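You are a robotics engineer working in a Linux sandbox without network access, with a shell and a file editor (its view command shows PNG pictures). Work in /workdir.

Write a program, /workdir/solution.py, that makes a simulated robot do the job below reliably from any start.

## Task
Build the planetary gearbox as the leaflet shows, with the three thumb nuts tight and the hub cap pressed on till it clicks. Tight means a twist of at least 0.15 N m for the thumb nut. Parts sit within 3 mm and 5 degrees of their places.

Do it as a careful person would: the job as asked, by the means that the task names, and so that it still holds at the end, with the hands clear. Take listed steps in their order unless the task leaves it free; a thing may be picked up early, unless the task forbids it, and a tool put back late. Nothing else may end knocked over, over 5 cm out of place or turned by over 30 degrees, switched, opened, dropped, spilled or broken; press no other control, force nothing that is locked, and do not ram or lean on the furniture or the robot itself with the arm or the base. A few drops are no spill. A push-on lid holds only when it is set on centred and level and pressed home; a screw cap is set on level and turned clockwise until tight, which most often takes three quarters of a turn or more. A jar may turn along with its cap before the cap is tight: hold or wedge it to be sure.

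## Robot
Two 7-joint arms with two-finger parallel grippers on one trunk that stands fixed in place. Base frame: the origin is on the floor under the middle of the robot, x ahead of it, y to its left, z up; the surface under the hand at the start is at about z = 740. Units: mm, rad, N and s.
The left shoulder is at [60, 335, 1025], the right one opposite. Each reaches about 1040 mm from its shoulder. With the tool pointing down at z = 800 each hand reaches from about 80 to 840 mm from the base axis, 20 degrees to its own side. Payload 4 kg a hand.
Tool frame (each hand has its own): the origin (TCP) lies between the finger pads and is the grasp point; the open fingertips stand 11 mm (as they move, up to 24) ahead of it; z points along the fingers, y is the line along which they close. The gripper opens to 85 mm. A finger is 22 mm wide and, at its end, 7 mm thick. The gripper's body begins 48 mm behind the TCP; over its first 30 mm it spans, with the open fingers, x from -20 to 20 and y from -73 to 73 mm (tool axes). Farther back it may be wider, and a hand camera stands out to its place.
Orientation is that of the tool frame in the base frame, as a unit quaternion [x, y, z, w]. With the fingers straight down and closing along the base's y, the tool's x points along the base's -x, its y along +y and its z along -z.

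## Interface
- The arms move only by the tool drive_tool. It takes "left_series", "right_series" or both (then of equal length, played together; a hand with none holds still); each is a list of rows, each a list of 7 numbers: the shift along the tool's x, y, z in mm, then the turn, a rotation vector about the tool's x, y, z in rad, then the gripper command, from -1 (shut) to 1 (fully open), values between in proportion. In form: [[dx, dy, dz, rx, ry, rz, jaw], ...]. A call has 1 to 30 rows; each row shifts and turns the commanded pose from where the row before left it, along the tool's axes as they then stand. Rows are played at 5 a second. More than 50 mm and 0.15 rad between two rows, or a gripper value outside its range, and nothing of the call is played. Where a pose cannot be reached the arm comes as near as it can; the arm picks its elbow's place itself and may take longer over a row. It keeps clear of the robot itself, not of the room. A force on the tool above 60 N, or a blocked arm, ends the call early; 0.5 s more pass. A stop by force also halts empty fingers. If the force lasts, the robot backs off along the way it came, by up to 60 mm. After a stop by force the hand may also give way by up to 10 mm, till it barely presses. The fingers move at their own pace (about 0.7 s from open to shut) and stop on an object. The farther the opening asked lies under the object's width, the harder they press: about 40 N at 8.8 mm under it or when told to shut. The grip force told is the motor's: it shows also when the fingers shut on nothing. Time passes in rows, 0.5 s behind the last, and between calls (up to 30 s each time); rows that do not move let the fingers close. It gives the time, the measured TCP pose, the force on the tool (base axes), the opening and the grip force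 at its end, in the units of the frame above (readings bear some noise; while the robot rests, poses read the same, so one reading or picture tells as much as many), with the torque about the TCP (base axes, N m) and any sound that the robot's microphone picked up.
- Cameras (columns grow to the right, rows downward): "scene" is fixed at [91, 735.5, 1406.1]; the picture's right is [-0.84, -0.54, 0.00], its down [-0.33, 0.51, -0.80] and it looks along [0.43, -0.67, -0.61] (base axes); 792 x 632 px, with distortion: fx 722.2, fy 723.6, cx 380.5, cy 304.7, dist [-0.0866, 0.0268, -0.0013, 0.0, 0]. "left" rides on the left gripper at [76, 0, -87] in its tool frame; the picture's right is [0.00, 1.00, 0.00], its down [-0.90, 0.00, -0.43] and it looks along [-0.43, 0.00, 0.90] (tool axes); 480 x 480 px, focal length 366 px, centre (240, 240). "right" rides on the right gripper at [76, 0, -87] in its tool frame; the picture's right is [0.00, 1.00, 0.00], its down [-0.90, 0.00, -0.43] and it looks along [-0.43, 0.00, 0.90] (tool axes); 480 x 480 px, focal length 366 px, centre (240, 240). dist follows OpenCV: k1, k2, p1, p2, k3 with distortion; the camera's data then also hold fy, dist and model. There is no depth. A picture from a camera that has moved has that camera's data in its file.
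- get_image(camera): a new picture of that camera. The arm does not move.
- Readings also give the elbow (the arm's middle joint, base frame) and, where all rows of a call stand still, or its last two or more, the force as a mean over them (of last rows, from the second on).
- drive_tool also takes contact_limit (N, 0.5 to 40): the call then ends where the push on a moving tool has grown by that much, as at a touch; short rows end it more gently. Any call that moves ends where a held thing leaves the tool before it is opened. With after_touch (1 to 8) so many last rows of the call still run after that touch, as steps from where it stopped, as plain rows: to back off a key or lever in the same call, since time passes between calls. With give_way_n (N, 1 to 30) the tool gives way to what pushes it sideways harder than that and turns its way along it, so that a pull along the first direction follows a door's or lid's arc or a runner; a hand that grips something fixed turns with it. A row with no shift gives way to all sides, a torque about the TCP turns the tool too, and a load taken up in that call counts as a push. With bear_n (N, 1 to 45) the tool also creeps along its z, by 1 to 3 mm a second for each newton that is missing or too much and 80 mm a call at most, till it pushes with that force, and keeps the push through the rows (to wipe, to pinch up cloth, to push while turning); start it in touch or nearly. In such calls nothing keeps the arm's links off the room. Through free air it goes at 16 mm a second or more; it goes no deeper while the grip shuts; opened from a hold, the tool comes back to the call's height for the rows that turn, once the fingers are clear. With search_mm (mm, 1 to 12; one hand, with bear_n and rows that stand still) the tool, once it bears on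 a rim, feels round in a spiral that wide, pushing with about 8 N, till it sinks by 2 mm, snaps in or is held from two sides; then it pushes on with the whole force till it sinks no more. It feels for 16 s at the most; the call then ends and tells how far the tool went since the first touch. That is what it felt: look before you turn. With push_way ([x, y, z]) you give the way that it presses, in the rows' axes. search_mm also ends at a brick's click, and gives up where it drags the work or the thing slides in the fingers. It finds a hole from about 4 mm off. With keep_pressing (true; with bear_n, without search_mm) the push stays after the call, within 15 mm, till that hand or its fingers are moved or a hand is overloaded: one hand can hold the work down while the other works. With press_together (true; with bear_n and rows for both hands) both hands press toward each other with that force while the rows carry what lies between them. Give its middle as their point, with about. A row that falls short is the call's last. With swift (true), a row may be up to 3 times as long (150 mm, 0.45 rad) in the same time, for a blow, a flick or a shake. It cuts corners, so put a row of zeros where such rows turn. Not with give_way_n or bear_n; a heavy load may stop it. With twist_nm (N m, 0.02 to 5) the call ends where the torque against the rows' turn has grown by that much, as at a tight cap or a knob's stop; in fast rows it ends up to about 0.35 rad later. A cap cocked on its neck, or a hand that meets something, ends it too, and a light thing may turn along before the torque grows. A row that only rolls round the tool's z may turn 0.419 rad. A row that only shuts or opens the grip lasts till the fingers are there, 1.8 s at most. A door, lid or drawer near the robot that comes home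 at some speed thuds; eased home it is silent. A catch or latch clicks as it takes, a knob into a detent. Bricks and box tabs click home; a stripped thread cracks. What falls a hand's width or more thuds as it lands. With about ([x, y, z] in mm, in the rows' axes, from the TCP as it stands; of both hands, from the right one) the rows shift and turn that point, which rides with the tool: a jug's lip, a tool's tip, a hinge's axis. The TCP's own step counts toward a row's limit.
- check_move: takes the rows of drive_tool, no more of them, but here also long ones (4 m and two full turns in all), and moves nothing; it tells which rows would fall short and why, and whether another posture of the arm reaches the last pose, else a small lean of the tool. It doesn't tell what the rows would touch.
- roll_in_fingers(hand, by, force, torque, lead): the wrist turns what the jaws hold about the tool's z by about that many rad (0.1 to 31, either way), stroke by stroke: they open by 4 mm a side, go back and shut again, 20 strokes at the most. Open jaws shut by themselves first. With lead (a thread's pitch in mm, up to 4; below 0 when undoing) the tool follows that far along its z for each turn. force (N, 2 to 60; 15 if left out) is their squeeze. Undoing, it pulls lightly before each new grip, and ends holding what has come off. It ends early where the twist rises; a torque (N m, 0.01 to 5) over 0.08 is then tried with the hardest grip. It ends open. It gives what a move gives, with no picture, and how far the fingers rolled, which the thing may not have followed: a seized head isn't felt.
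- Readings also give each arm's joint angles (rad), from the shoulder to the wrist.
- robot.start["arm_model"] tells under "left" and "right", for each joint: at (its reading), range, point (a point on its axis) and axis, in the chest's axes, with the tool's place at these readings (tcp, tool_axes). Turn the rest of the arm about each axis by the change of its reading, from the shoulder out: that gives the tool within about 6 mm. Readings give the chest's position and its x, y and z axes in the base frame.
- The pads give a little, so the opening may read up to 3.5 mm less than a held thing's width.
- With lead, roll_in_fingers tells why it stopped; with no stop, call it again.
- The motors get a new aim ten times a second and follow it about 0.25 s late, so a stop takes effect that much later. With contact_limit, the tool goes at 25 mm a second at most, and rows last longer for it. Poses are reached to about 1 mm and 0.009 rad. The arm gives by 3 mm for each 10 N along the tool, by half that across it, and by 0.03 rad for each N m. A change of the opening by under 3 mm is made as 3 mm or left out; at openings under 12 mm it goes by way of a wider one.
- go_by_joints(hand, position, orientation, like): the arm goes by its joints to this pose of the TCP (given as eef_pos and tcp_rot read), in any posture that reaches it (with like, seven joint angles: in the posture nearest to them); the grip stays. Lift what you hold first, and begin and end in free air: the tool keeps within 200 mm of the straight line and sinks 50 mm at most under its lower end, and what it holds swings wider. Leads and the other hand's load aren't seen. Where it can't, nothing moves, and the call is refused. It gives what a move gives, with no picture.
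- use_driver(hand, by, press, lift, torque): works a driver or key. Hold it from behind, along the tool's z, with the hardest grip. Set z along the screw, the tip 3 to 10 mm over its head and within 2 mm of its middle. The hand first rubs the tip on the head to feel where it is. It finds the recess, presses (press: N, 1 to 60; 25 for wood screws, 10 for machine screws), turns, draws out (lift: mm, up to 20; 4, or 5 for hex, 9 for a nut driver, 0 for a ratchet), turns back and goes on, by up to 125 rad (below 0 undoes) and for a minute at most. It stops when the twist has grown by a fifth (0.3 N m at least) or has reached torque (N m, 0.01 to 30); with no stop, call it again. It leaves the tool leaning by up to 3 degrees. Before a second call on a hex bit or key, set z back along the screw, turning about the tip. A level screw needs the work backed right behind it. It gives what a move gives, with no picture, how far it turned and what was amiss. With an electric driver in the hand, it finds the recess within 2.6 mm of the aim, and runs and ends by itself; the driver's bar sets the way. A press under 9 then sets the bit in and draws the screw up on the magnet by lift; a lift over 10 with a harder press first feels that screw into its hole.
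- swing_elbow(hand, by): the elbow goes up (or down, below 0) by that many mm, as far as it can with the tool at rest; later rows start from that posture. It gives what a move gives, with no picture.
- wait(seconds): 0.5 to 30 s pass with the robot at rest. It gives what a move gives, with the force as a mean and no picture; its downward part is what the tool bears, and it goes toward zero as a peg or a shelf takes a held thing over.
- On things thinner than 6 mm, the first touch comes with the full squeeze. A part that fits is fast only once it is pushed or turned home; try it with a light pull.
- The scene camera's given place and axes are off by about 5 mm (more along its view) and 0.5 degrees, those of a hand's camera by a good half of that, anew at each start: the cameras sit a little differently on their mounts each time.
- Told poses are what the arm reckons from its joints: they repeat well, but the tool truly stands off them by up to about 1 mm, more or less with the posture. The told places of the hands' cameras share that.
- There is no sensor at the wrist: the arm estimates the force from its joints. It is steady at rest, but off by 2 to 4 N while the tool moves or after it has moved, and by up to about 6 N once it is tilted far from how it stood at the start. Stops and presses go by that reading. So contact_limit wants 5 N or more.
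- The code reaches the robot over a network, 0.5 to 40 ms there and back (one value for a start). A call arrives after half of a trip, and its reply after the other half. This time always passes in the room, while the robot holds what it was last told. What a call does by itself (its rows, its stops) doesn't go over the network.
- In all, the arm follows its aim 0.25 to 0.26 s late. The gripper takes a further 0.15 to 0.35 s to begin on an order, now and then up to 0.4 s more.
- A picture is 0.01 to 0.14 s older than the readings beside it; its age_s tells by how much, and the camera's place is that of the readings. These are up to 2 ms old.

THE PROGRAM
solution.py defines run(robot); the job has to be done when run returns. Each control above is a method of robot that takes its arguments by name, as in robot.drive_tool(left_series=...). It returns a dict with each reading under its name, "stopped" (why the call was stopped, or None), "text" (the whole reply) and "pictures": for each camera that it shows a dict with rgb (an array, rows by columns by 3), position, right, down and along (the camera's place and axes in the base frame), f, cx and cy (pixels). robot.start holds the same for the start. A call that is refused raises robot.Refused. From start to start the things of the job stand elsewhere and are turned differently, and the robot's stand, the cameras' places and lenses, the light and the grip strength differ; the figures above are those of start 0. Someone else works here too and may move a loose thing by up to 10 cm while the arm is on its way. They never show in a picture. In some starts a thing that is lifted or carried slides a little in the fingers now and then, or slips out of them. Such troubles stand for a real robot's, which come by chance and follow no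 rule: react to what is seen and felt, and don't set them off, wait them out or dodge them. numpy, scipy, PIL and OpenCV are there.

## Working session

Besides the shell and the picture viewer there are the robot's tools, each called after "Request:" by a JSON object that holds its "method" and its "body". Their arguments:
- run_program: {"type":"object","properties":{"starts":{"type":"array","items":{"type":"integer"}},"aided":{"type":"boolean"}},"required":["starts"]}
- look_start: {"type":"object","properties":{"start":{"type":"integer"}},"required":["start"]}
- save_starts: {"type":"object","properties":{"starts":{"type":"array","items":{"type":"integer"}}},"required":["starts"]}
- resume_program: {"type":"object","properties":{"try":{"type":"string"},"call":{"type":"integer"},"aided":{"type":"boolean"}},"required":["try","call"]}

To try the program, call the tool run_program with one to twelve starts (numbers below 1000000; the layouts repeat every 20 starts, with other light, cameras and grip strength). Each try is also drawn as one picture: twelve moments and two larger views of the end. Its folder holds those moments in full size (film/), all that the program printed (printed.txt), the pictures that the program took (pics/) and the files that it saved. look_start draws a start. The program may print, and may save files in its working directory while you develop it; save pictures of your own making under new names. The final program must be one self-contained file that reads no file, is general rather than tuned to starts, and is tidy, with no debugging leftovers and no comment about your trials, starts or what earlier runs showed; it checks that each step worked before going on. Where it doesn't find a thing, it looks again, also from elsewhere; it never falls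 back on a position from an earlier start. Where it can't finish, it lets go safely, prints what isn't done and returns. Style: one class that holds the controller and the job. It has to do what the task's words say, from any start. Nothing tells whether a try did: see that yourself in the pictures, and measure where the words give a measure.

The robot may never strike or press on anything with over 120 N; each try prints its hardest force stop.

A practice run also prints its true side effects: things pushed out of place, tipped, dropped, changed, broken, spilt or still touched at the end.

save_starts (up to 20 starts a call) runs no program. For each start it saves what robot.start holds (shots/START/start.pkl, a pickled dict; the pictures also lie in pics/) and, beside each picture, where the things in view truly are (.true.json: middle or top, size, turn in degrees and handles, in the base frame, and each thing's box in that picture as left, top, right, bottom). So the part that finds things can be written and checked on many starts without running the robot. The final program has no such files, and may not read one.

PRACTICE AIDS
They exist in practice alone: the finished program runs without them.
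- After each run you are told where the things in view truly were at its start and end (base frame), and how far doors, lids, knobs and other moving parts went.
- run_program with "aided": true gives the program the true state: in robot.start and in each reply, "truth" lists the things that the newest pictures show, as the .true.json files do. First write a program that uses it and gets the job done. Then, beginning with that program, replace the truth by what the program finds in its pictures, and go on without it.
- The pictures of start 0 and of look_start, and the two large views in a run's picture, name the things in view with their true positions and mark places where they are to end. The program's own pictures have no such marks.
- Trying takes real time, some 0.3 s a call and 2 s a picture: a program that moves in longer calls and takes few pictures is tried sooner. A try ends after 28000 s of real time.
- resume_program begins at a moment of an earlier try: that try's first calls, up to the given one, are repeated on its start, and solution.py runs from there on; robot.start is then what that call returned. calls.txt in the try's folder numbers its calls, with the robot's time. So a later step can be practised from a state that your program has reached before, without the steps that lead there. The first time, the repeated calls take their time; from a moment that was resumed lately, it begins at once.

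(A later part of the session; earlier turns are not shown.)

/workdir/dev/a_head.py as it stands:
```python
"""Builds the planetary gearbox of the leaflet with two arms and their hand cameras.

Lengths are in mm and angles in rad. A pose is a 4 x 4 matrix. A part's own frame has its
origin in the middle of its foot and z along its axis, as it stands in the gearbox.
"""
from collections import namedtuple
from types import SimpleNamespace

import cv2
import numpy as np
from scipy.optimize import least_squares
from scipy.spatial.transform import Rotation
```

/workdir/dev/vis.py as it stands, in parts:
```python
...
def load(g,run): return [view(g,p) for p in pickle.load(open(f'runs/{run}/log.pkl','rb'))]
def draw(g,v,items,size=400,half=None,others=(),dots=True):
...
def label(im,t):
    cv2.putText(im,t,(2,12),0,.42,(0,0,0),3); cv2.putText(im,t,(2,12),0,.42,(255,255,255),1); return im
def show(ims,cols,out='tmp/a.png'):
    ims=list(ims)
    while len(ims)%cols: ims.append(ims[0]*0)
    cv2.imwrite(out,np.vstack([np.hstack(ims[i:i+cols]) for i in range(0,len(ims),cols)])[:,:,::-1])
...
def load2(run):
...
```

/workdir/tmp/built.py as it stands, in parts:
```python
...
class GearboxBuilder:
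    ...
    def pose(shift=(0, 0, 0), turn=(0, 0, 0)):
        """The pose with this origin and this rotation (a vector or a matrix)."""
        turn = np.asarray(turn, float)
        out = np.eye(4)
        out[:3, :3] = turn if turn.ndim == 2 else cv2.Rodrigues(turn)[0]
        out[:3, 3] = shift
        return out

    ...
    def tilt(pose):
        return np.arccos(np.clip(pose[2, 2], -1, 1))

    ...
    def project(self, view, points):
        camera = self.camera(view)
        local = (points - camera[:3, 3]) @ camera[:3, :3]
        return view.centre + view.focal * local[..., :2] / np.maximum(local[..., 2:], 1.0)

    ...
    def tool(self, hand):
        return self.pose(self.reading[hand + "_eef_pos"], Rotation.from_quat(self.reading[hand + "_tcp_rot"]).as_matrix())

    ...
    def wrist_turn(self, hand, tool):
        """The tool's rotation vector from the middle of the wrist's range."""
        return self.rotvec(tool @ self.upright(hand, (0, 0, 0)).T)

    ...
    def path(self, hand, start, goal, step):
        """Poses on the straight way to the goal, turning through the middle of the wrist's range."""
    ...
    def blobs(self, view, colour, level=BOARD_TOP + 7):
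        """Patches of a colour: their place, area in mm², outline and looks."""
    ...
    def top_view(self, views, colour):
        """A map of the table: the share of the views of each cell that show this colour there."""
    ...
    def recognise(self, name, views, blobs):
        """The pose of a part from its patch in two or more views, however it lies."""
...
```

Request:
{"method": "run_program", "body": {"starts": [0,1,3,8,13,17]}}

```text
start 0: the program ran to its end; ended at 112 s after 111 calls; force stops 0; side effects: none; picture: runs/009_start0/film.png
truly, at the start (base frame, mm): gearbox plate middle [608.0, 38.0, 766.0], turned 82.0 degrees; ball bearing middle [405.0, 390.0, 758.0], turned -90.0 degrees; ball bearing middle [405.0, 330.0, 758.0], turned -90.0 degrees; ball bearing middle [405.0, 270.0, 758.0], turned -90.0 degrees; ball bearing middle [405.0, 210.0, 758.0], turned -90.0 degrees; planet gear middle [621.0, 431.0, 756.0], turned -62.0 degrees; gear spacer middle [536.0, 459.0, 749.0], turned 119.0 degrees; planet gear middle [452.0, 282.0, 756.0], turned 9.0 degrees; gear spacer middle [527.0, 201.0, 758.0], turned -127.0 degrees; planet gear middle [475.0, 220.0, 756.0], turned -68.0 degrees; gear spacer middle [560.0, 261.0, 758.0], turned -104.0 degrees; sun gear middle [451.0, 378.0, 761.0], turned -84.0 degrees; ring gear middle [577.0, -175.0, 756.0], turned -92.0 degrees; spider plate middle [599.0, -307.0, 758.0], turned -70.0 degrees; hand wheel middle [335.0, -321.0, 763.0], turned -144.0 degrees; thumb nut middle [400.0, -88.0, 751.0], turned -65.0 degrees
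truly, at the end (base frame, mm): gearbox plate middle [608.0, 38.0, 766.0], turned 82.0 degrees; ball bearing middle [405.0, 390.0, 758.0], turned -90.0 degrees; ball bearing middle [405.0, 330.0, 758.0], turned -90.0 degrees; ball bearing middle [405.0, 270.0, 758.0], turned -90.0 degrees; ball bearing middle [405.0, 210.0, 758.0], turned -90.0 degrees; planet gear middle [621.0, 431.0, 756.0], turned -62.0 degrees; gear spacer middle [536.0, 459.0, 749.0], turned 119.0 degrees; planet gear middle [452.0, 282.0, 756.0], turned 9.0 degrees; gear spacer middle [527.0, 201.0, 758.0], turned -127.0 degrees; planet gear middle [475.0, 220.0, 756.0], turned -68.0 degrees; gear spacer middle [560.0, 261.0, 758.0], turned -104.0 degrees; sun gear middle [451.0, 378.0, 761.0], turned -84.0 degrees; ring gear middle [577.0, -175.0, 756.0], turned -92.0 degrees; spider plate middle [599.0, -307.0, 758.0], turned -70.0 degrees; hand wheel middle [335.0, -321.0, 763.0], turned -144.0 degrees; thumb nut middle [400.0, -88.0, 751.0], turned -65.0 degrees
plate [608.3   35.99] 0.64 boards [(array([510., 297.]), 0.53), (array([ 508., -233.]), 0.65)]
left 0.12 [608.16  37.98 739.99]
elbow 451.0
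right 0.16 [607.8   37.79 740.  ]
elbow 434.9

start 1: the program ran to its end; ended at 118 s after 111 calls; force stops 0; side effects: none; picture: runs/009_start1/film.png
truly, at the start (base frame, mm): gearbox plate middle [607.0, 94.0, 766.0], turned -86.0 degrees; ball bearing middle [455.0, 440.0, 758.0], turned -90.0 degrees; ball bearing middle [455.0, 380.0, 758.0], turned -90.0 degrees; ball bearing middle [455.0, 320.0, 758.0], turned -90.0 degrees; ball bearing middle [455.0, 260.0, 758.0], turned -90.0 degrees; planet gear middle [509.0, 420.0, 756.0], turned 163.0 degrees; gear spacer middle [550.0, 482.0, 758.0], turned 54.0 degrees; planet gear middle [571.0, 298.0, 756.0], turned 117.0 degrees; gear spacer middle [600.0, 237.0, 758.0], turned 12.0 degrees; planet gear middle [516.0, 226.0, 756.0], turned -170.0 degrees; gear spacer middle [621.0, 305.0, 758.0], turned 151.0 degrees; sun gear middle [667.0, 368.0, 761.0], turned 21.0 degrees; ring gear middle [605.0, -93.0, 756.0], turned -177.0 degrees; spider plate middle [649.0, -257.0, 758.0], turned -70.0 degrees; hand wheel middle [494.0, -334.0, 761.0], turned -163.0 degrees; thumb nut middle [501.0, -79.0, 756.0], turned 28.0 degrees
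truly, at the end (base frame, mm): gearbox plate middle [607.0, 94.0, 766.0], turned -86.0 degrees; ball bearing middle [455.0, 440.0, 758.0], turned -90.0 degrees; ball bearing middle [455.0, 380.0, 758.0], turned -90.0 degrees; ball bearing middle [455.0, 320.0, 758.0], turned -90.0 degrees; ball bearing middle [455.0, 260.0, 758.0], turned -90.0 degrees; planet gear middle [509.0, 420.0, 756.0], turned 163.0 degrees; gear spacer middle [550.0, 482.0, 758.0], turned 54.0 degrees; planet gear middle [571.0, 298.0, 756.0], turned 117.0 degrees; gear spacer middle [600.0, 237.0, 758.0], turned 12.0 degrees; planet gear middle [516.0, 226.0, 756.0], turned -170.0 degrees; gear spacer middle [621.0, 305.0, 758.0], turned 151.0 degrees; sun gear middle [667.0, 368.0, 761.0], turned 21.0 degrees; ring gear middle [605.0, -93.0, 756.0], turned -177.0 degrees; spider plate middle [649.0, -257.0, 758.0], turned -70.0 degrees; hand wheel middle [494.0, -334.0, 761.0], turned -163.0 degrees; thumb nut middle [501.0, -79.0, 756.0], turned 28.0 degrees
plate [608.83  89.71] 0.52 boards [(array([561., 345.]), 0.53), (array([ 562., -177.]), 0.64)]
left 0.14 [607.47  93.98 739.99]
elbow 444.8
right 0.11 [608.02  94.01 740.01]
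elbow 415.9

start 3: the program ran to its end; ended at 113 s after 111 calls; force stops 0; side effects: none; picture: runs/009_start3/film.png
truly, at the start (base frame, mm): gearbox plate middle [647.0, -23.0, 766.0], turned -83.0 degrees; ball bearing middle [436.0, 334.0, 758.0], turned -91.0 degrees; ball bearing middle [434.0, 274.0, 758.0], turned -91.0 degrees; ball bearing middle [433.0, 214.0, 758.0], turned -91.0 degrees; ball bearing middle [432.0, 154.0, 758.0], turned -91.0 degrees; planet gear middle [491.0, 336.0, 756.0], turned 75.0 degrees; gear spacer middle [687.0, 389.0, 747.0], turned 169.0 degrees; planet gear middle [529.0, 251.0, 756.0], turned 165.0 degrees; gear spacer middle [474.0, 237.0, 758.0], turned -6.0 degrees; planet gear middle [474.0, -7.0, 747.0], turned 18.0 degrees; gear spacer middle [608.0, 157.0, 758.0], turned -70.0 degrees; sun gear middle [611.0, 301.0, 761.0], turned 17.0 degrees; ring gear middle [575.0, -219.0, 756.0], turned -86.0 degrees; spider plate middle [663.0, -351.0, 758.0], turned -70.0 degrees; hand wheel middle [539.0, -359.0, 772.0], turned -90.0 degrees; thumb nut middle [439.0, -144.0, 756.0], turned 5.0 degrees
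truly, at the end (base frame, mm): gearbox plate middle [647.0, -23.0, 766.0], turned -83.0 degrees; ball bearing middle [436.0, 334.0, 758.0], turned -91.0 degrees; ball bearing middle [434.0, 274.0, 758.0], turned -91.0 degrees; ball bearing middle [433.0, 214.0, 758.0], turned -91.0 degrees; ball bearing middle [432.0, 154.0, 758.0], turned -91.0 degrees; planet gear middle [491.0, 336.0, 756.0], turned 75.0 degrees; gear spacer middle [687.0, 389.0, 747.0], turned 169.0 degrees; planet gear middle [529.0, 251.0, 756.0], turned 165.0 degrees; gear spacer middle [474.0, 237.0, 758.0], turned -6.0 degrees; planet gear middle [474.0, -7.0, 747.0], turned 18.0 degrees; gear spacer middle [608.0, 157.0, 758.0], turned -70.0 degrees; sun gear middle [611.0, 301.0, 761.0], turned 17.0 degrees; ring gear middle [575.0, -219.0, 756.0], turned -86.0 degrees; spider plate middle [663.0, -351.0, 758.0], turned -70.0 degrees; thumb nut middle [439.0, -144.0, 756.0], turned 5.0 degrees; thumb nut middle [406.0, -280.0, 747.0], turned -118.0 degrees
plate [650.4  -23.32] 0.56 boards [(array([538., 244.]), 0.77), (array([ 578., -274.]), 0.65)]
left 0.19 [647.24 -23.01 740.  ]
elbow 418.8
right 0.1 [646.87 -23.46 740.  ]
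elbow 455.8

start 8: the program ran to its end; ended at 117 s after 111 calls; force stops 0; side effects: none; picture: runs/009_start8/film.png
truly, at the start (base frame, mm): gearbox plate middle [531.0, 33.0, 766.0], turned -108.0 degrees; ball bearing middle [355.0, 390.0, 758.0], turned -90.0 degrees; ball bearing middle [355.0, 330.0, 758.0], turned -90.0 degrees; ball bearing middle [355.0, 270.0, 758.0], turned -90.0 degrees; ball bearing middle [355.0, 210.0, 758.0], turned -90.0 degrees; planet gear middle [415.0, 453.0, 752.0], turned 91.0 degrees; gear spacer middle [327.0, 453.0, 749.0], turned 152.0 degrees; planet gear middle [425.0, 300.0, 756.0], turned -79.0 degrees; gear spacer middle [292.0, 301.0, 747.0], turned -90.0 degrees; planet gear middle [377.0, 68.0, 747.0], turned 108.0 degrees; gear spacer middle [499.0, 259.0, 758.0], turned 139.0 degrees; sun gear middle [598.0, 438.0, 759.0], turned -38.0 degrees; ring gear middle [530.0, -154.0, 756.0], turned -6.0 degrees; spider plate middle [549.0, -307.0, 758.0], turned -70.0 degrees; hand wheel middle [425.0, -397.0, 763.0], turned 94.0 degrees; thumb nut middle [305.0, -184.0, 749.0], turned -107.0 degrees
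truly, at the end (base frame, mm): gearbox plate middle [531.0, 33.0, 766.0], turned -108.0 degrees; ball bearing middle [355.0, 390.0, 758.0], turned -90.0 degrees; ball bearing middle [355.0, 330.0, 758.0], turned -90.0 degrees; ball bearing middle [355.0, 270.0, 758.0], turned -90.0 degrees; ball bearing middle [355.0, 210.0, 758.0], turned -90.0 degrees; planet gear middle [415.0, 453.0, 752.0], turned 91.0 degrees; gear spacer middle [327.0, 453.0, 749.0], turned 152.0 degrees; planet gear middle [425.0, 300.0, 756.0], turned -79.0 degrees; gear spacer middle [292.0, 301.0, 747.0], turned -90.0 degrees; planet gear middle [377.0, 68.0, 747.0], turned 108.0 degrees; gear spacer middle [499.0, 259.0, 758.0], turned 139.0 degrees; sun gear middle [598.0, 438.0, 759.0], turned -38.0 degrees; ring gear middle [530.0, -154.0, 756.0], turned -6.0 degrees; spider plate middle [549.0, -307.0, 758.0], turned -70.0 degrees; thumb nut middle [305.0, -184.0, 749.0], turned -107.0 degrees; thumb nut middle [350.0, -190.0, 756.0], turned -90.0 degrees
plate [530.05  35.72] 0.46 boards [(array([458., 304.]), 0.5), (array([ 461., -228.]), 0.49)]
left 0.1 [531.26  32.72 740.02]
elbow 466.0
right 0.13 [531.55  32.19 739.99]
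elbow 450.0

start 13: the program ran to its end; ended at 119 s after 119 calls; force stops 0; side effects: none; picture: runs/009_start13/film.png
truly, at the start (base frame, mm): gearbox plate middle [435.0, 45.0, 766.0], turned -83.0 degrees; ball bearing middle [305.0, 390.0, 758.0], turned -90.0 degrees; ball bearing middle [305.0, 330.0, 758.0], turned -90.0 degrees; ball bearing middle [305.0, 270.0, 758.0], turned -90.0 degrees; ball bearing middle [305.0, 210.0, 758.0], turned -90.0 degrees; planet gear middle [332.0, 447.0, 753.0], turned -144.0 degrees; gear spacer middle [355.0, 338.0, 758.0], turned -14.0 degrees; planet gear middle [259.0, 290.0, 754.0], turned 179.0 degrees; gear spacer middle [478.0, 180.0, 758.0], turned -5.0 degrees; planet gear middle [375.0, 220.0, 756.0], turned -68.0 degrees; gear spacer middle [338.0, 275.0, 758.0], turned 177.0 degrees; sun gear middle [537.0, 421.0, 761.0], turned 0.0 degrees; ring gear middle [421.0, -148.0, 756.0], turned -85.0 degrees; spider plate middle [511.0, -279.0, 758.0], turned -69.0 degrees; hand wheel middle [392.0, -260.0, 772.0], turned 9.0 degrees; thumb nut middle [256.0, -129.0, 747.0], turned -136.0 degrees
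truly, at the end (base frame, mm): gearbox plate middle [435.0, 45.0, 766.0], turned -83.0 degrees; ball bearing middle [305.0, 390.0, 758.0], turned -90.0 degrees; ball bearing middle [305.0, 330.0, 758.0], turned -90.0 degrees; ball bearing middle [305.0, 270.0, 758.0], turned -90.0 degrees; ball bearing middle [305.0, 210.0, 758.0], turned -90.0 degrees; planet gear middle [332.0, 447.0, 753.0], turned -144.0 degrees; gear spacer middle [355.0, 338.0, 758.0], turned -14.0 degrees; planet gear middle [259.0, 290.0, 754.0], turned 179.0 degrees; gear spacer middle [478.0, 180.0, 758.0], turned -5.0 degrees; planet gear middle [375.0, 220.0, 756.0], turned -68.0 degrees; gear spacer middle [338.0, 275.0, 758.0], turned 177.0 degrees; sun gear middle [537.0, 421.0, 761.0], turned 0.0 degrees; ring gear middle [421.0, -148.0, 756.0], turned -85.0 degrees; spider plate middle [511.0, -279.0, 758.0], turned -69.0 degrees; hand wheel middle [392.0, -260.0, 772.0], turned 9.0 degrees; thumb nut middle [256.0, -129.0, 747.0], turned -136.0 degrees
plate [436.46  38.79] 0.45 boards [(array([411., 293.]), 0.57), (array([ 424., -209.]), 0.65)]
left 0.22 [436.17  44.75 740.  ]
elbow 522.9
right 0.16 [435.68  44.36 739.99]
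elbow 436.0

start 17: the program crashed; ended at 20 s after 23 calls; force stops 0; side effects: none; picture: runs/009_start17/film.png
truly, at the start (base frame, mm): gearbox plate middle [480.0, -104.0, 766.0], turned -9.0 degrees; ball bearing middle [355.0, 240.0, 758.0], turned -90.0 degrees; ball bearing middle [355.0, 180.0, 758.0], turned -90.0 degrees; ball bearing middle [355.0, 120.0, 758.0], turned -90.0 degrees; ball bearing middle [355.0, 60.0, 758.0], turned -90.0 degrees; planet gear middle [582.0, 276.0, 756.0], turned 121.0 degrees; gear spacer middle [423.0, 295.0, 749.0], turned 96.0 degrees; planet gear middle [508.0, 43.0, 756.0], turned 95.0 degrees; gear spacer middle [353.0, 19.0, 758.0], turned 137.0 degrees; planet gear middle [430.0, 34.0, 756.0], turned -27.0 degrees; gear spacer middle [608.0, 3.0, 747.0], turned 13.0 degrees; sun gear middle [574.0, 163.0, 761.0], turned 29.0 degrees; ring gear middle [510.0, -295.0, 756.0], turned -108.0 degrees; spider plate middle [549.0, -457.0, 758.0], turned -70.0 degrees; thumb nut middle [363.0, -268.0, 756.0], turned -52.0 degrees; thumb nut middle [350.0, -340.0, 756.0], turned -90.0 degrees
truly, at the end (base frame, mm): gearbox plate middle [480.0, -104.0, 766.0], turned -9.0 degrees; ball bearing middle [355.0, 180.0, 758.0], turned -90.0 degrees; ball bearing middle [355.0, 120.0, 758.0], turned -90.0 degrees; ball bearing middle [355.0, 60.0, 758.0], turned -90.0 degrees; planet gear middle [582.0, 276.0, 756.0], turned 121.0 degrees; planet gear middle [508.0, 43.0, 756.0], turned 95.0 degrees; gear spacer middle [353.0, 19.0, 758.0], turned 137.0 degrees; planet gear middle [430.0, 34.0, 756.0], turned -27.0 degrees; gear spacer middle [608.0, 3.0, 747.0], turned 13.0 degrees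; sun gear middle [574.0, 163.0, 761.0], turned 29.0 degrees; ring gear middle [510.0, -295.0, 756.0], turned -108.0 degrees; spider plate middle [549.0, -457.0, 758.0], turned -70.0 degrees; hand wheel middle [298.0, -525.0, 763.0], turned 62.0 degrees; thumb nut middle [363.0, -268.0, 756.0], turned -52.0 degrees; thumb nut middle [350.0, -340.0, 756.0], turned -90.0 degrees; thumb nut middle [305.0, -371.0, 750.0], turned 154.0 degrees
plate [483.67 -69.49] 0.15 boards [(array([459., 149.]), 0.51), (array([ 457., -378.]), 0.76)]
Traceback (most recent call last):
  File "solution.py", line 675, in run
    e = g.calibrate(h); print(h, round(e, 2), g.plate[:3, 3])
  File "solution.py", line 584, in calibrate
    raise Unfinished("the plate could not be measured")
<run_path>.Unfinished: the plate could not be measured
```

```bash
cd /workdir && cat > tmp/t5.py <<'E'
__import__('sys').path.insert(0,'/workdir/dev')
from vis import *
g,V=load2('009_start17'); S=V[:6]
grey,seen=g.top_view(S,'grey')
im=(grey*255).astype(np.uint8)[::-1,::-1]
a=cv2.cvtColor(im,cv2.COLOR_GRAY2RGB)
row=np.hstack([cv2.resize(v.rgb,(400,400)) for v in (S[2],S[5])])
out=np.vstack([np.pad(a,((0,0),(0,100),(0,0))),row]); cv2.imwrite('tmp/a.png',out[:,:,::-1])
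E
python3 tmp/t5.py
```

```text
(no output)
```

View /workdir/tmp/a.png

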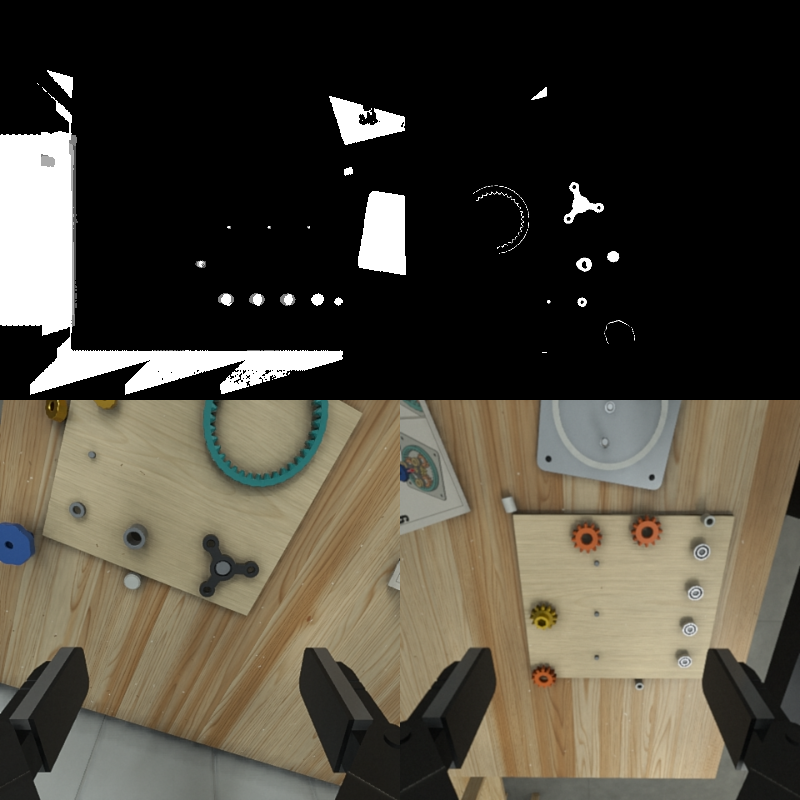

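```bash
cd /workdir && cut -c1-260 runs/009_start17/calls.txt | head -30; python3 - <<'E'
__import__('sys').path.insert(0,'/workdir/dev')
from vis import *
g,V=load2('009_start17')
for v in V[:6]: print(v.hand,v.tool[:3,3],np.degrees(g.wrist_turn(v.hand,v.tool)),v.t)
E
```

```text
1 3.0 s drive_tool
2 5.6 s drive_tool
3 5.6 s get_image
4 6.3 s drive_tool
5 6.4 s get_image
6 7.1 s drive_tool
7 7.1 s get_image
8 7.9 s drive_tool
9 9.2 s drive_tool
10 9.2 s get_image
11 11.1 s drive_tool
12 11.1 s get_image
13 13.0 s drive_tool
14 13.0 s get_image
15 14.9 s drive_tool
16 17.1 s drive_tool
17 17.1 s get_image
18 17.9 s drive_tool
19 17.9 s get_image
20 18.8 s drive_tool
21 18.8 s get_image
22 19.6 s drive_tool
23 19.6 s get_image
right [ 489.8 -425.4 1043. ] [-0.05 -0.07 23.44] 5.6
right [ 488.9 -423.9 1043. ] [ 0.08 -0.07 23.46] 6.3
right [ 488.  -420.1 1042.2] [ 0.08 -0.07 23.46] 7.1
left [ 489.9  399.5 1065.2] [ 0.12 -0.02  0.19] 9.2
left [ 489.9  209.3 1065.6] [ 0.16 -0.05  0.19] 11.1
left [ 489.7   18.9 1065.4] [ 0.15 -0.07  0.18] 13.0
```

View /workdir/runs/009_start17/film.png

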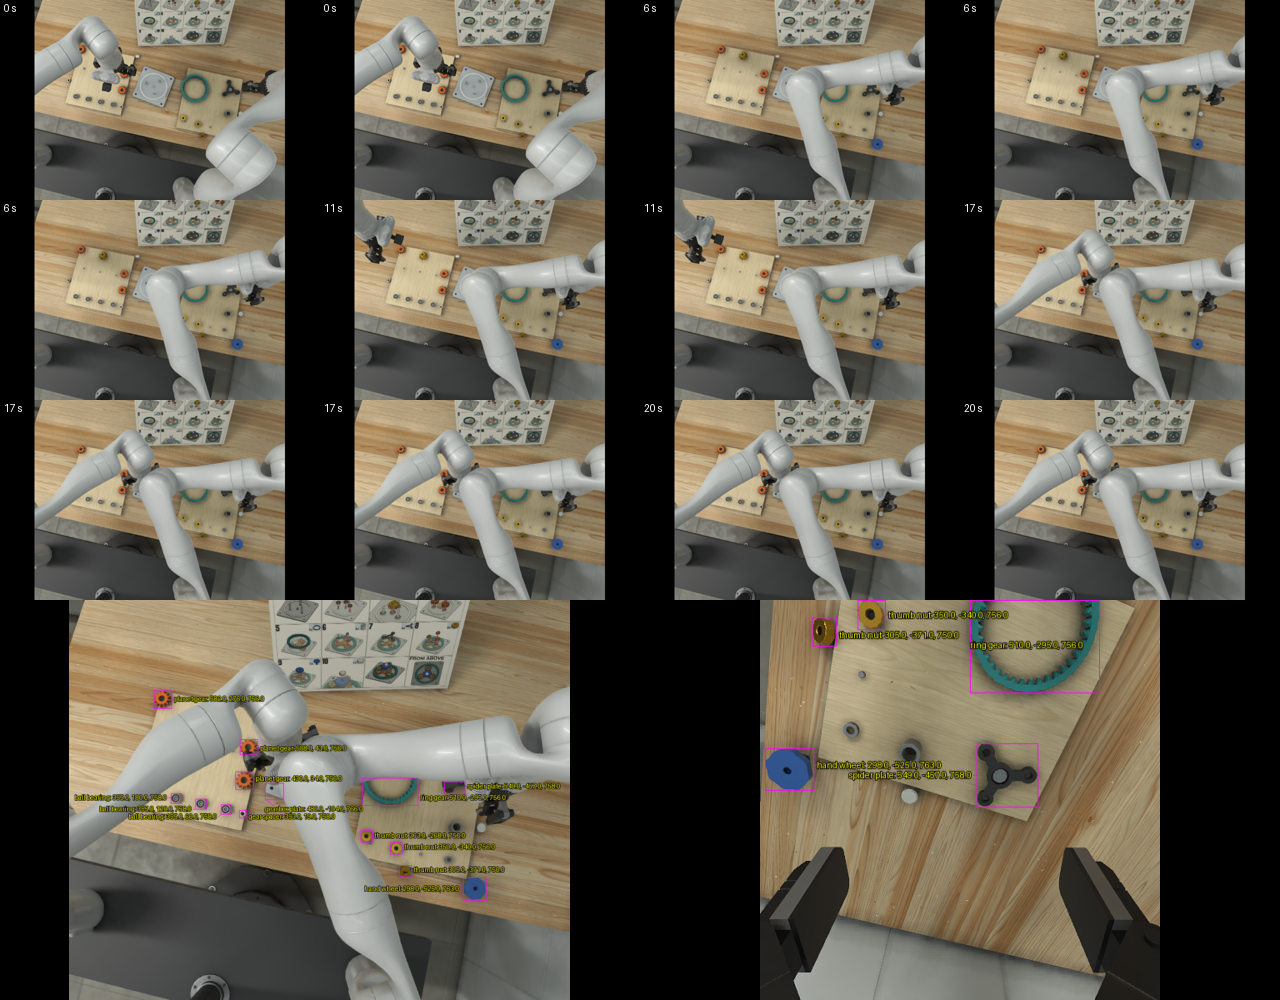

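```bash
cd /workdir && python3 - <<'E'
import pickle,numpy as np
np.set_printoptions(suppress=True,linewidth=220,precision=2)
for s in range(20):
    d=pickle.load(open(f'shots/{s}/start.pkl','rb'))
    print(s,*[f"{np.array(d[h+'_joint angles'])} {np.round(d[h+'_eef_pos'])} {np.round(d[h+'_elbow'])}" for h in ('left','right')])
for h in ('left','right'):
    for j in d['arm_model'][h]['joints'] if 'joints' in d['arm_model'][h] else [d['arm_model'][h]]: print(h,j)
print({k:v for k,v in d['arm_model']['right'].items() if k!='joints'})
E
```

```text
0 [-0.04  0.23 -0.54  1.53  0.12  1.41  2.63] [ 422.  183. 1076.] [ 154.  340. 1435.] [-0.33  0.27 -0.88  1.57  0.21  1.41  2.57] [ 415. -197. 1072.] [ 158. -371. 1432.]
1 [ 0.01  0.17 -0.39  1.58  0.07  1.41  2.73] [ 412.  204. 1079.] [ 130.  335. 1440.] [-0.04  0.34 -0.7   1.44  0.22  1.44  2.48] [ 437. -143. 1073.] [ 196. -342. 1423.]
2 [ 0.4   0.62 -0.27  0.89  0.15  1.65  2.54] [ 541.   60. 1085.] [ 286.  242. 1369.] [-0.72  0.54 -1.38  1.45  0.53  1.57  2.51] [ 462. -285. 1085.] [ 211. -476. 1390.]
3 [-0.01  0.52 -0.59  1.38  0.29  1.32  2.55] [ 519.  162. 1007.] [ 267.  338. 1391.] [-0.2   0.3  -0.81  1.54  0.22  1.39  2.52] [ 425. -176. 1063.] [ 177. -361. 1428.]
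4 [ 0.35  0.48 -0.4   1.42  0.19  1.27  2.38] [456.  55. 997.] [ 244.  268. 1398.] [-0.94  0.64 -1.63  1.61  0.64  1.58  2.44] [ 432. -329. 1062.] [ 195. -536. 1366.]
5 [ 0.02  0.58 -0.66  1.29  0.35  1.38  2.47] [ 527.  135. 1012.] [ 288.  332. 1378.] [-0.81  0.67 -1.54  1.61  0.67  1.52  2.38] [ 452. -302. 1038.] [ 227. -522. 1360.]
6 [-0.14  0.48 -0.66  1.46  0.3   1.3   2.6 ] [ 505.  201. 1008.] [ 249.  364. 1399.] [-0.17  0.52 -0.82  1.32  0.38  1.46  2.52] [ 511. -184. 1050.] [ 261. -372. 1392.]
7 [ 2.31 -0.78  1.37  1.57  0.77  1.71  2.26] [ 456.  295. 1069.] [ 263.  538. 1329.] [ 0.13  0.57 -0.53  1.23  0.28  1.41  2.51] [ 531. -118. 1021.] [ 285. -307. 1380.]
8 [-0.14  0.31 -0.39  1.59  0.12  1.27  2.88] [ 472.  269. 1024.] [ 184.  354. 1426.] [-0.2   0.31 -0.82  1.5   0.23  1.43  2.51] [ 427. -172. 1074.] [ 180. -361. 1427.]
9 [-0.52  0.37 -0.95  1.46  0.3   1.46  2.72] [ 467.  277. 1076.] [ 185.  411. 1418.] [ 0.09  0.61 -0.6   1.31  0.34  1.32  2.46] [ 531. -117.  986.] [ 298. -315. 1371.]
10 [-0.5   0.45 -1.02  1.48  0.39  1.43  2.61] [ 478.  260. 1054.] [ 212.  423. 1406.] [-0.35  0.56 -0.99  1.49  0.48  1.35  2.46] [ 499. -214. 1006.] [ 265. -412. 1383.]
11 [ 0.06  0.51 -0.48  1.38  0.23  1.31  2.6 ] [ 519.  162. 1006.] [ 262.  325. 1394.] [-0.61  0.69 -1.11  1.45  0.62  1.38  2.61] [ 536. -326.  989.] [ 271. -487. 1353.]
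12 [-0.03  0.26 -0.56  1.54  0.14  1.39  2.6 ] [ 425.  176. 1066.] [ 163.  340. 1433.] [-0.14  0.53 -0.79  1.34  0.37  1.42  2.51] [ 514. -176. 1034.] [ 267. -366. 1390.]
13 [-0.22  0.47 -0.69  1.54  0.31  1.24  2.62] [496. 223. 992.] [ 241.  378. 1401.] [-0.38  0.57 -1.09  1.41  0.5   1.45  2.44] [ 499. -216. 1039.] [ 263. -421. 1382.]
14 [-0.9   0.54 -1.49  1.58  0.55  1.52  2.53] [ 439.  321. 1067.] [ 183.  503. 1388.] [ 0.67  0.3  -0.11  1.51  0.03  1.33  2.37] [ 374.  -39. 1042.] [ 160. -258. 1427.]
15 [-0.53  0.56 -1.23  1.42  0.52  1.53  2.47] [ 485.  246. 1066.] [ 242.  447. 1386.] [-0.35  0.53 -0.96  1.48  0.44  1.35  2.5 ] [ 497. -219. 1014.] [ 255. -409. 1389.]
16 [-0.42  0.39 -0.83  1.53  0.29  1.35  2.71] [ 475.  265. 1039.] [ 199.  400. 1416.] [-0.11  0.56 -0.8   1.32  0.39  1.42  2.48] [ 517. -166. 1030.] [ 276. -362. 1384.]
17 [ 0.63  0.5  -0.02  1.38  0.01  1.26  2.48] [459.  27. 988.] [ 226.  215. 1394.] [ 0.09  0.48  0.72  1.55 -0.33  1.24 -2.46] [ 492. -499.  982.] [ 258. -318. 1396.]
18 [-0.05  0.22 -0.52  1.57  0.11  1.38  2.66] [ 417.  192. 1069.] [ 147.  341. 1436.] [-0.22  0.3  -0.83  1.52  0.22  1.42  2.52] [ 425. -176. 1072.] [ 176. -363. 1428.]
19 [-0.19  0.42 -0.67  1.39  0.26  1.42  2.66] [ 497.  220. 1054.] [ 224.  369. 1410.] [ 0.05  0.6  -0.61  1.36  0.35  1.29  2.47] [ 527. -131.  978.] [ 296. -325. 1373.]
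left {'at': [-0.19094, 0.42132, -0.67317, 1.3933, 0.26093, 1.41599, 2.6625], 'range': [[-3.05433, 3.05433], [-2.19911, 2.19911], [-3.05433, 3.05433], [0.03491, 2.53073], [-3.05433, 3.05433], [-2.04204, 2.04204], [-3.05433, 3.05433]], 'point': [[60.0, 330.0, -128.4], [59.0, 335.3, 0.0], [142.2, 357.9, 192.0], [224.1, 368.6, 385.6], [404.2, 268.0, 355.2], [497.0, 219.6, 339.0], [497.0, 219.4, 171.5]], 'axis': [[0.0, 0.0, -1.0], [-0.1897, 0.9818, 0.0], [0.4015, 0.0776, 0.9126], [0.4103, 0.8756, -0.2549], [0.8768, -0.4556, -0.1535], [0.4611, 0.8874, -0.0001], [0.0006, -0.0004, -1.0]], 'slides': [False, False, False, False, False, False, False], 'tcp': [497.1, 219.4, 29.5], 'tool_axes': [[-1.0, 0.0002, -0.0006], [0.0002, 1.0, -0.0004], [0.0006, -0.0004, -1.0]]}
right {'at': [0.04922, 0.60266, -0.61209, 1.35891, 0.3454, 1.28683, 2.46667], 'range': [[-3.05433, 3.05433], [-2.19911, 2.19911], [-3.05433, 3.05433], [0.03491, 2.53073], [-3.05433, 3.05433], [-2.04204, 2.04204], [-3.05433, 3.05433]], 'point': [[60.0, -330.0, -128.4], [60.3, -335.4, 0.0], [179.7, -335.9, 173.3], [295.5, -325.0, 348.7], [448.6, -195.0, 292.4], [527.9, -131.4, 262.7], [527.7, -131.1, 95.2]], 'axis': [[0.0, 0.0, 1.0], [-0.0491, 0.9988, 0.0], [-0.5662, -0.0278, -0.8238], [-0.513, 0.7942, 0.3257], [-0.7499, -0.5993, 0.2803], [-0.6241, 0.7813, 0.0008], [0.0007, -0.0005, 1.0]], 'slides': [False, False, False, False, False, False, False], 'tcp': [527.6, -131.1, -46.8], 'tool_axes': [[-1.0, 0.001, 0.0007], [0.001, 1.0, 0.0005], [-0.0007, 0.0005, -1.0]]}
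{'at': [0.04922, 0.60266, -0.61209, 1.35891, 0.3454, 1.28683, 2.46667], 'range': [[-3.05433, 3.05433], [-2.19911, 2.19911], [-3.05433, 3.05433], [0.03491, 2.53073], [-3.05433, 3.05433], [-2.04204, 2.04204], [-3.05433, 3.05433]], 'point': [[60.0, -330.0, -128.4], [60.3, -335.4, 0.0], [179.7, -335.9, 173.3], [295.5, -325.0, 348.7], [448.6, -195.0, 292.4], [527.9, -131.4, 262.7], [527.7, -131.1, 95.2]], 'axis': [[0.0, 0.0, 1.0], [-0.0491, 0.9988, 0.0], [-0.5662, -0.0278, -0.8238], [-0.513, 0.7942, 0.3257], [-0.7499, -0.5993, 0.2803], [-0.6241, 0.7813, 0.0008], [0.0007, -0.0005, 1.0]], 'slides': [False, False, False, False, False, False, False], 'tcp': [527.6, -131.1, -46.8], 'tool_axes': [[-1.0, 0.001, 0.0007], [0.001, 1.0, 0.0005], [-0.0007, 0.0005, -1.0]]}
```

```bash
cd /workdir
cat > tmp/t6.py <<'E'
__import__('sys').path.insert(0,'/workdir/dev')
from vis import *
import sys
ims=[]
for run in sys.argv[1:]:
    g,V=load2(run)
    idx=[i for i,t in enumerate(V.tags) if t[0]=='part']
    for i in idx[::2]:
        t=V.tags[i]
        for v in (V[i],V[i+1]):
            c=g.project(v,t[2]); half=max(45,(t[3]**.5)*2.2); s=140/2/half
            A=np.array([[s,0,70-s*c[0]],[0,s,70-s*c[1]]]); ims.append(label(cv2.warpAffine(v.rgb,A,(140,140),flags=cv2.INTER_CUBIC),f'{i} {t[1]} {t[3]:.0f}'))
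show(ims,10)
E
python3 tmp/t6.py 009_start8 009_start13
```

```text
(no output)
```

View /workdir/tmp/a.png

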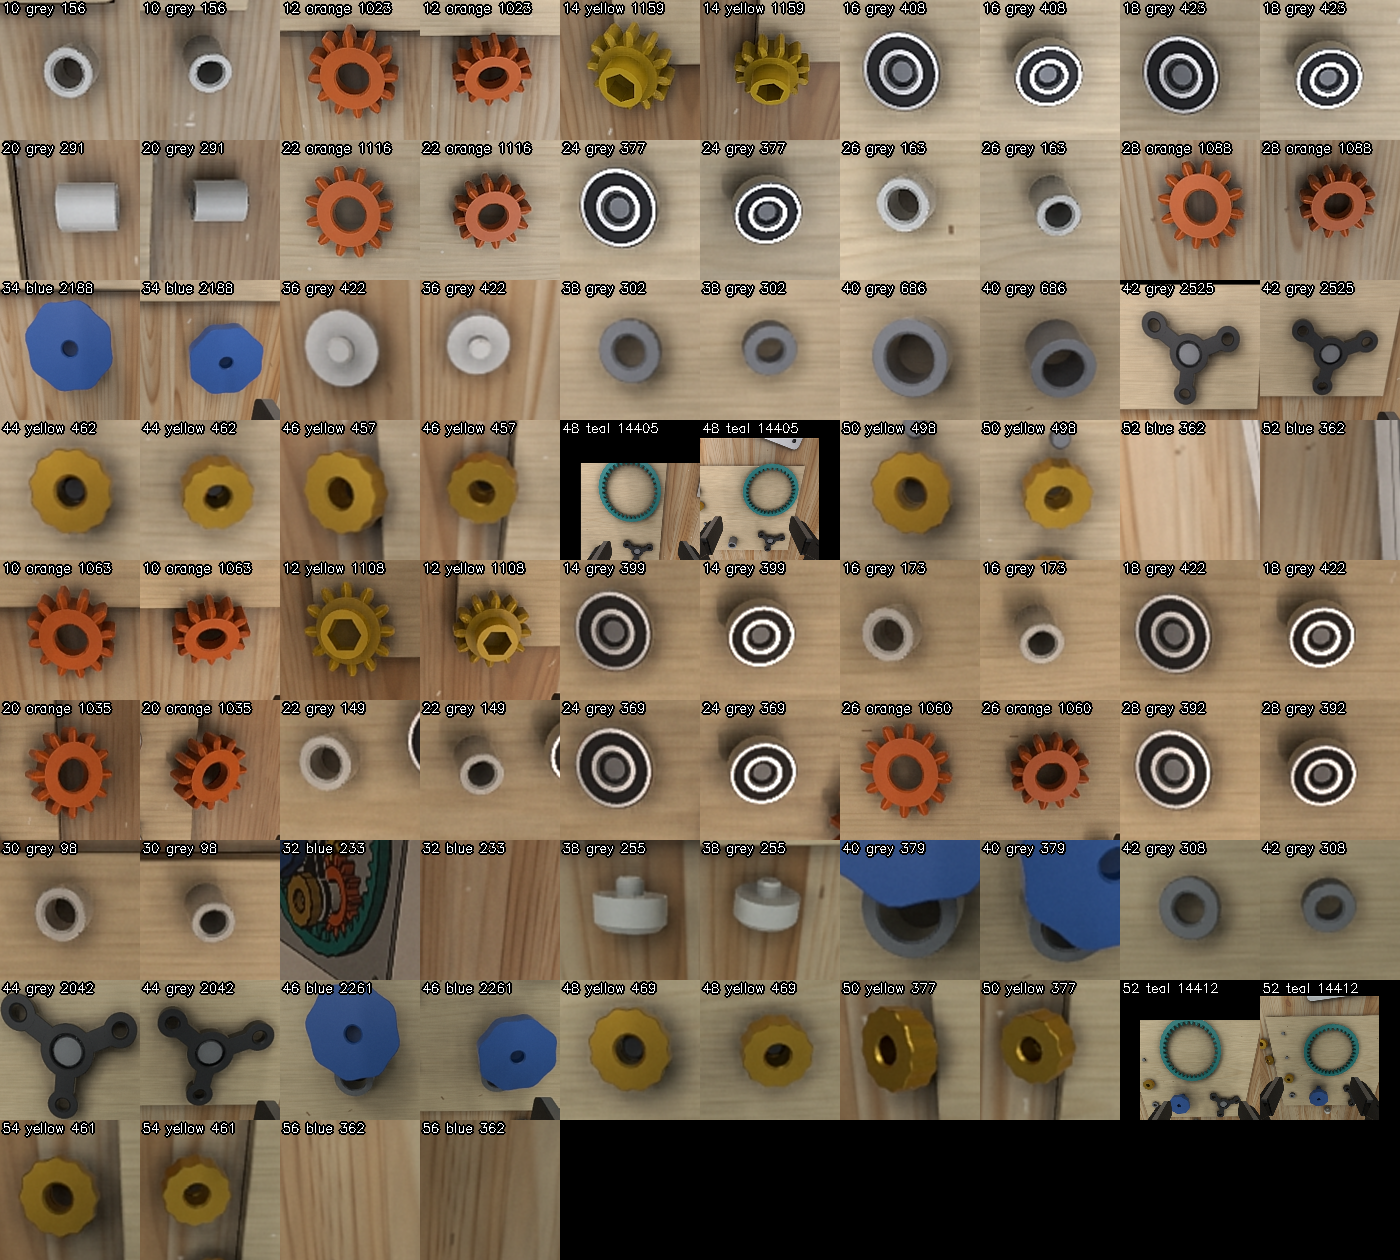

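```bash
cd /workdir && cat > tmp/t7.py <<'E'
__import__('sys').path.insert(0,'/workdir/dev')
from vis import *
import sys,time
ims=[];R=[]
for run in sys.argv[1:]:
    g,V=load2(run)
    idx=[i for i,t in enumerate(V.tags) if t[0]=='part']
    for i in idx[::2]:
        _,col,place,area=V.tags[i]; vs=[V[i],V[i+1]]
        bl=[min(g.blobs(v,col),key=lambda b:np.linalg.norm(b.place-place)+1000*(b.area<60),default=None) for v in vs]
        if any(b is None or np.linalg.norm(b.place-place)>25 for b in bl): continue
        names={'grey':['spider'] if area>1500 else ['bearing','spacer','cap'],'yellow':['sun'] if area>800 else ['nut'],'orange':['planet'],'teal':['ring'],'blue':['wheel']}[col]
        t=time.time(); res=[(n,*g.recognise(n,vs,bl)) for n in names]; t=time.time()-t
        n,f,o=max(res,key=lambda r:r[1].support*r[2])
        print(run[-2:],i,' | '.join(f'{n} s{f.support:.2f} o{o:.2f}' for n,f,o in res),'->',n,f.pose[:3,3].round(1),round(np.degrees(g.tilt(f.pose))),f'{t:.1f}s')
        R.append((run,i,n,f.pose,f.support,o))
        for v in vs: ims.append(label(draw(g,v,[(n,f.pose)],175),f'{i} {n} {f.support:.2f}'))
show(ims,8); pickle.dump(R,open('tmp/R.pkl','wb'))
E
python3 tmp/t7.py 009_start8 009_start13
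```

```text
t8 10 bearing s0.30 o0.37 | spacer s0.66 o0.72 | cap s0.22 o0.35 -> spacer [327.8 453.4 739.5] 1 0.8s
t8 12 planet s0.52 o0.84 -> planet [415.4 451.3 745.5] 14 0.6s
t8 14 sun s0.53 o0.90 -> sun [595.7 433.4 748.2] 23 1.1s
t8 16 bearing s0.68 o0.87 | spacer s0.52 o0.71 | cap s0.66 o0.83 -> bearing [355.1 390.1 754.3] 2 0.8s
t8 18 bearing s0.67 o0.86 | spacer s0.53 o0.71 | cap s0.68 o0.84 -> bearing [355.2 330.  754.8] 2 0.7s
t8 20 bearing s0.26 o0.76 | spacer s0.56 o0.84 | cap s0.30 o0.71 -> spacer [299.9 300.8 746.8] 81 0.7s
t8 22 planet s0.53 o0.78 -> planet [425.5 300.5 749.1] 3 0.6s
t8 24 bearing s0.66 o0.87 | spacer s0.54 o0.64 | cap s0.67 o0.84 -> bearing [355.2 270.2 754.8] 2 0.7s
t8 26 bearing s0.25 o0.36 | spacer s0.56 o0.70 | cap s0.24 o0.36 -> spacer [499.2 259.1 749.5] 1 0.8s
t8 28 planet s0.56 o0.79 -> planet [377.4  68.2 740. ] 4 0.6s
t8 34 wheel s0.65 o0.97 -> wheel [ 424.4 -397.9  740.3] 1 0.5s
t8 36 bearing s0.44 o0.94 | spacer s0.33 o0.74 | cap s0.66 o0.94 -> cap [ 278.2 -334.8  755.2] 169 0.8s
t8 38 bearing s0.28 o0.66 | spacer s0.36 o0.71 | cap s0.33 o0.62 -> spacer [ 349.5 -318.3  738.4] 4 0.8s
t8 40 bearing s0.25 o0.66 | spacer s0.31 o0.37 | cap s0.33 o0.67 -> cap [ 426.5 -312.4  768.2] 148 0.8s
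t8 42 spider s0.46 o0.79 -> spider [ 540.1 -310.   754.1] 1 0.5s
t8 44 nut s0.56 o0.88 -> nut [ 349.3 -190.2  749.4] 3 0.4s
t8 46 nut s0.58 o0.87 -> nut [ 307.2 -184.6  742.6] 16 0.4s
t8 48 ring s0.21 o0.53 -> ring [ 529.4 -159.1  743.4] 7 0.3s
t8 50 nut s0.53 o0.88 -> nut [ 348.8 -149.1  749.5] 2 0.4s
13 10 planet s0.49 o0.85 -> planet [332.6 445.5 746. ] 17 0.6s
13 12 sun s0.51 o0.80 -> sun [537.5 421.7 748.9] 0 1.1s
13 14 bearing s0.67 o0.86 | spacer s0.51 o0.64 | cap s0.65 o0.83 -> bearing [306.1 390.6 754.6] 2 0.8s
13 16 bearing s0.24 o0.35 | spacer s0.55 o0.74 | cap s0.25 o0.35 -> spacer [359.5 340.2 749.7] 13 0.8s
13 18 bearing s0.64 o0.86 | spacer s0.51 o0.72 | cap s0.58 o0.82 -> bearing [306.3 330.2 754.6] 2 0.8s
13 20 planet s0.48 o0.83 -> planet [263.  290.  748.2] 23 0.7s
13 22 bearing s0.27 o0.35 | spacer s0.59 o0.70 | cap s0.26 o0.35 -> spacer [339.5 275.1 748.4] 1 0.8s
13 24 bearing s0.66 o0.87 | spacer s0.52 o0.64 | cap s0.60 o0.83 -> bearing [306.2 270.3 754.5] 2 0.8s
13 26 planet s0.52 o0.78 -> planet [376.8 220.2 749.9] 3 0.7s
13 28 bearing s0.65 o0.86 | spacer s0.53 o0.72 | cap s0.64 o0.83 -> bearing [306.4 209.7 755.4] 2 0.9s
13 30 bearing s0.27 o0.35 | spacer s0.59 o0.69 | cap s0.26 o0.35 -> spacer [479.4 180.4 748.4] 1 0.8s
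13 38 bearing s0.38 o0.71 | spacer s0.34 o0.74 | cap s0.54 o0.79 -> cap [ 424.3 -349.3  750.8] 89 0.9s
13 40 bearing s0.35 o0.50 | spacer s0.26 o0.36 | cap s0.21 o0.36 -> bearing [ 385.  -290.9  775.7] 74 1.0s
13 42 bearing s0.31 o0.66 | spacer s0.35 o0.77 | cap s0.35 o0.59 -> spacer [ 314.1 -292.1  743.8] 19 0.9s
13 44 spider s0.45 o0.80 -> spider [ 502.5 -282.5  753.8] 1 0.6s
13 46 wheel s0.60 o0.96 -> wheel [ 392.3 -260.6  749.5] 1 0.5s
13 48 nut s0.55 o0.87 -> nut [ 312.3 -225.1  749.6] 3 0.4s
13 50 nut s0.59 o0.88 -> nut [ 272.3 -171.7  745.7] 43 0.4s
13 52 ring s0.49 o0.97 -> ring [ 421.2 -148.5  748.6] 1 0.3s
13 54 nut s0.57 o0.90 -> nut [ 255.9 -129.3  740. ] 1 0.4s
```

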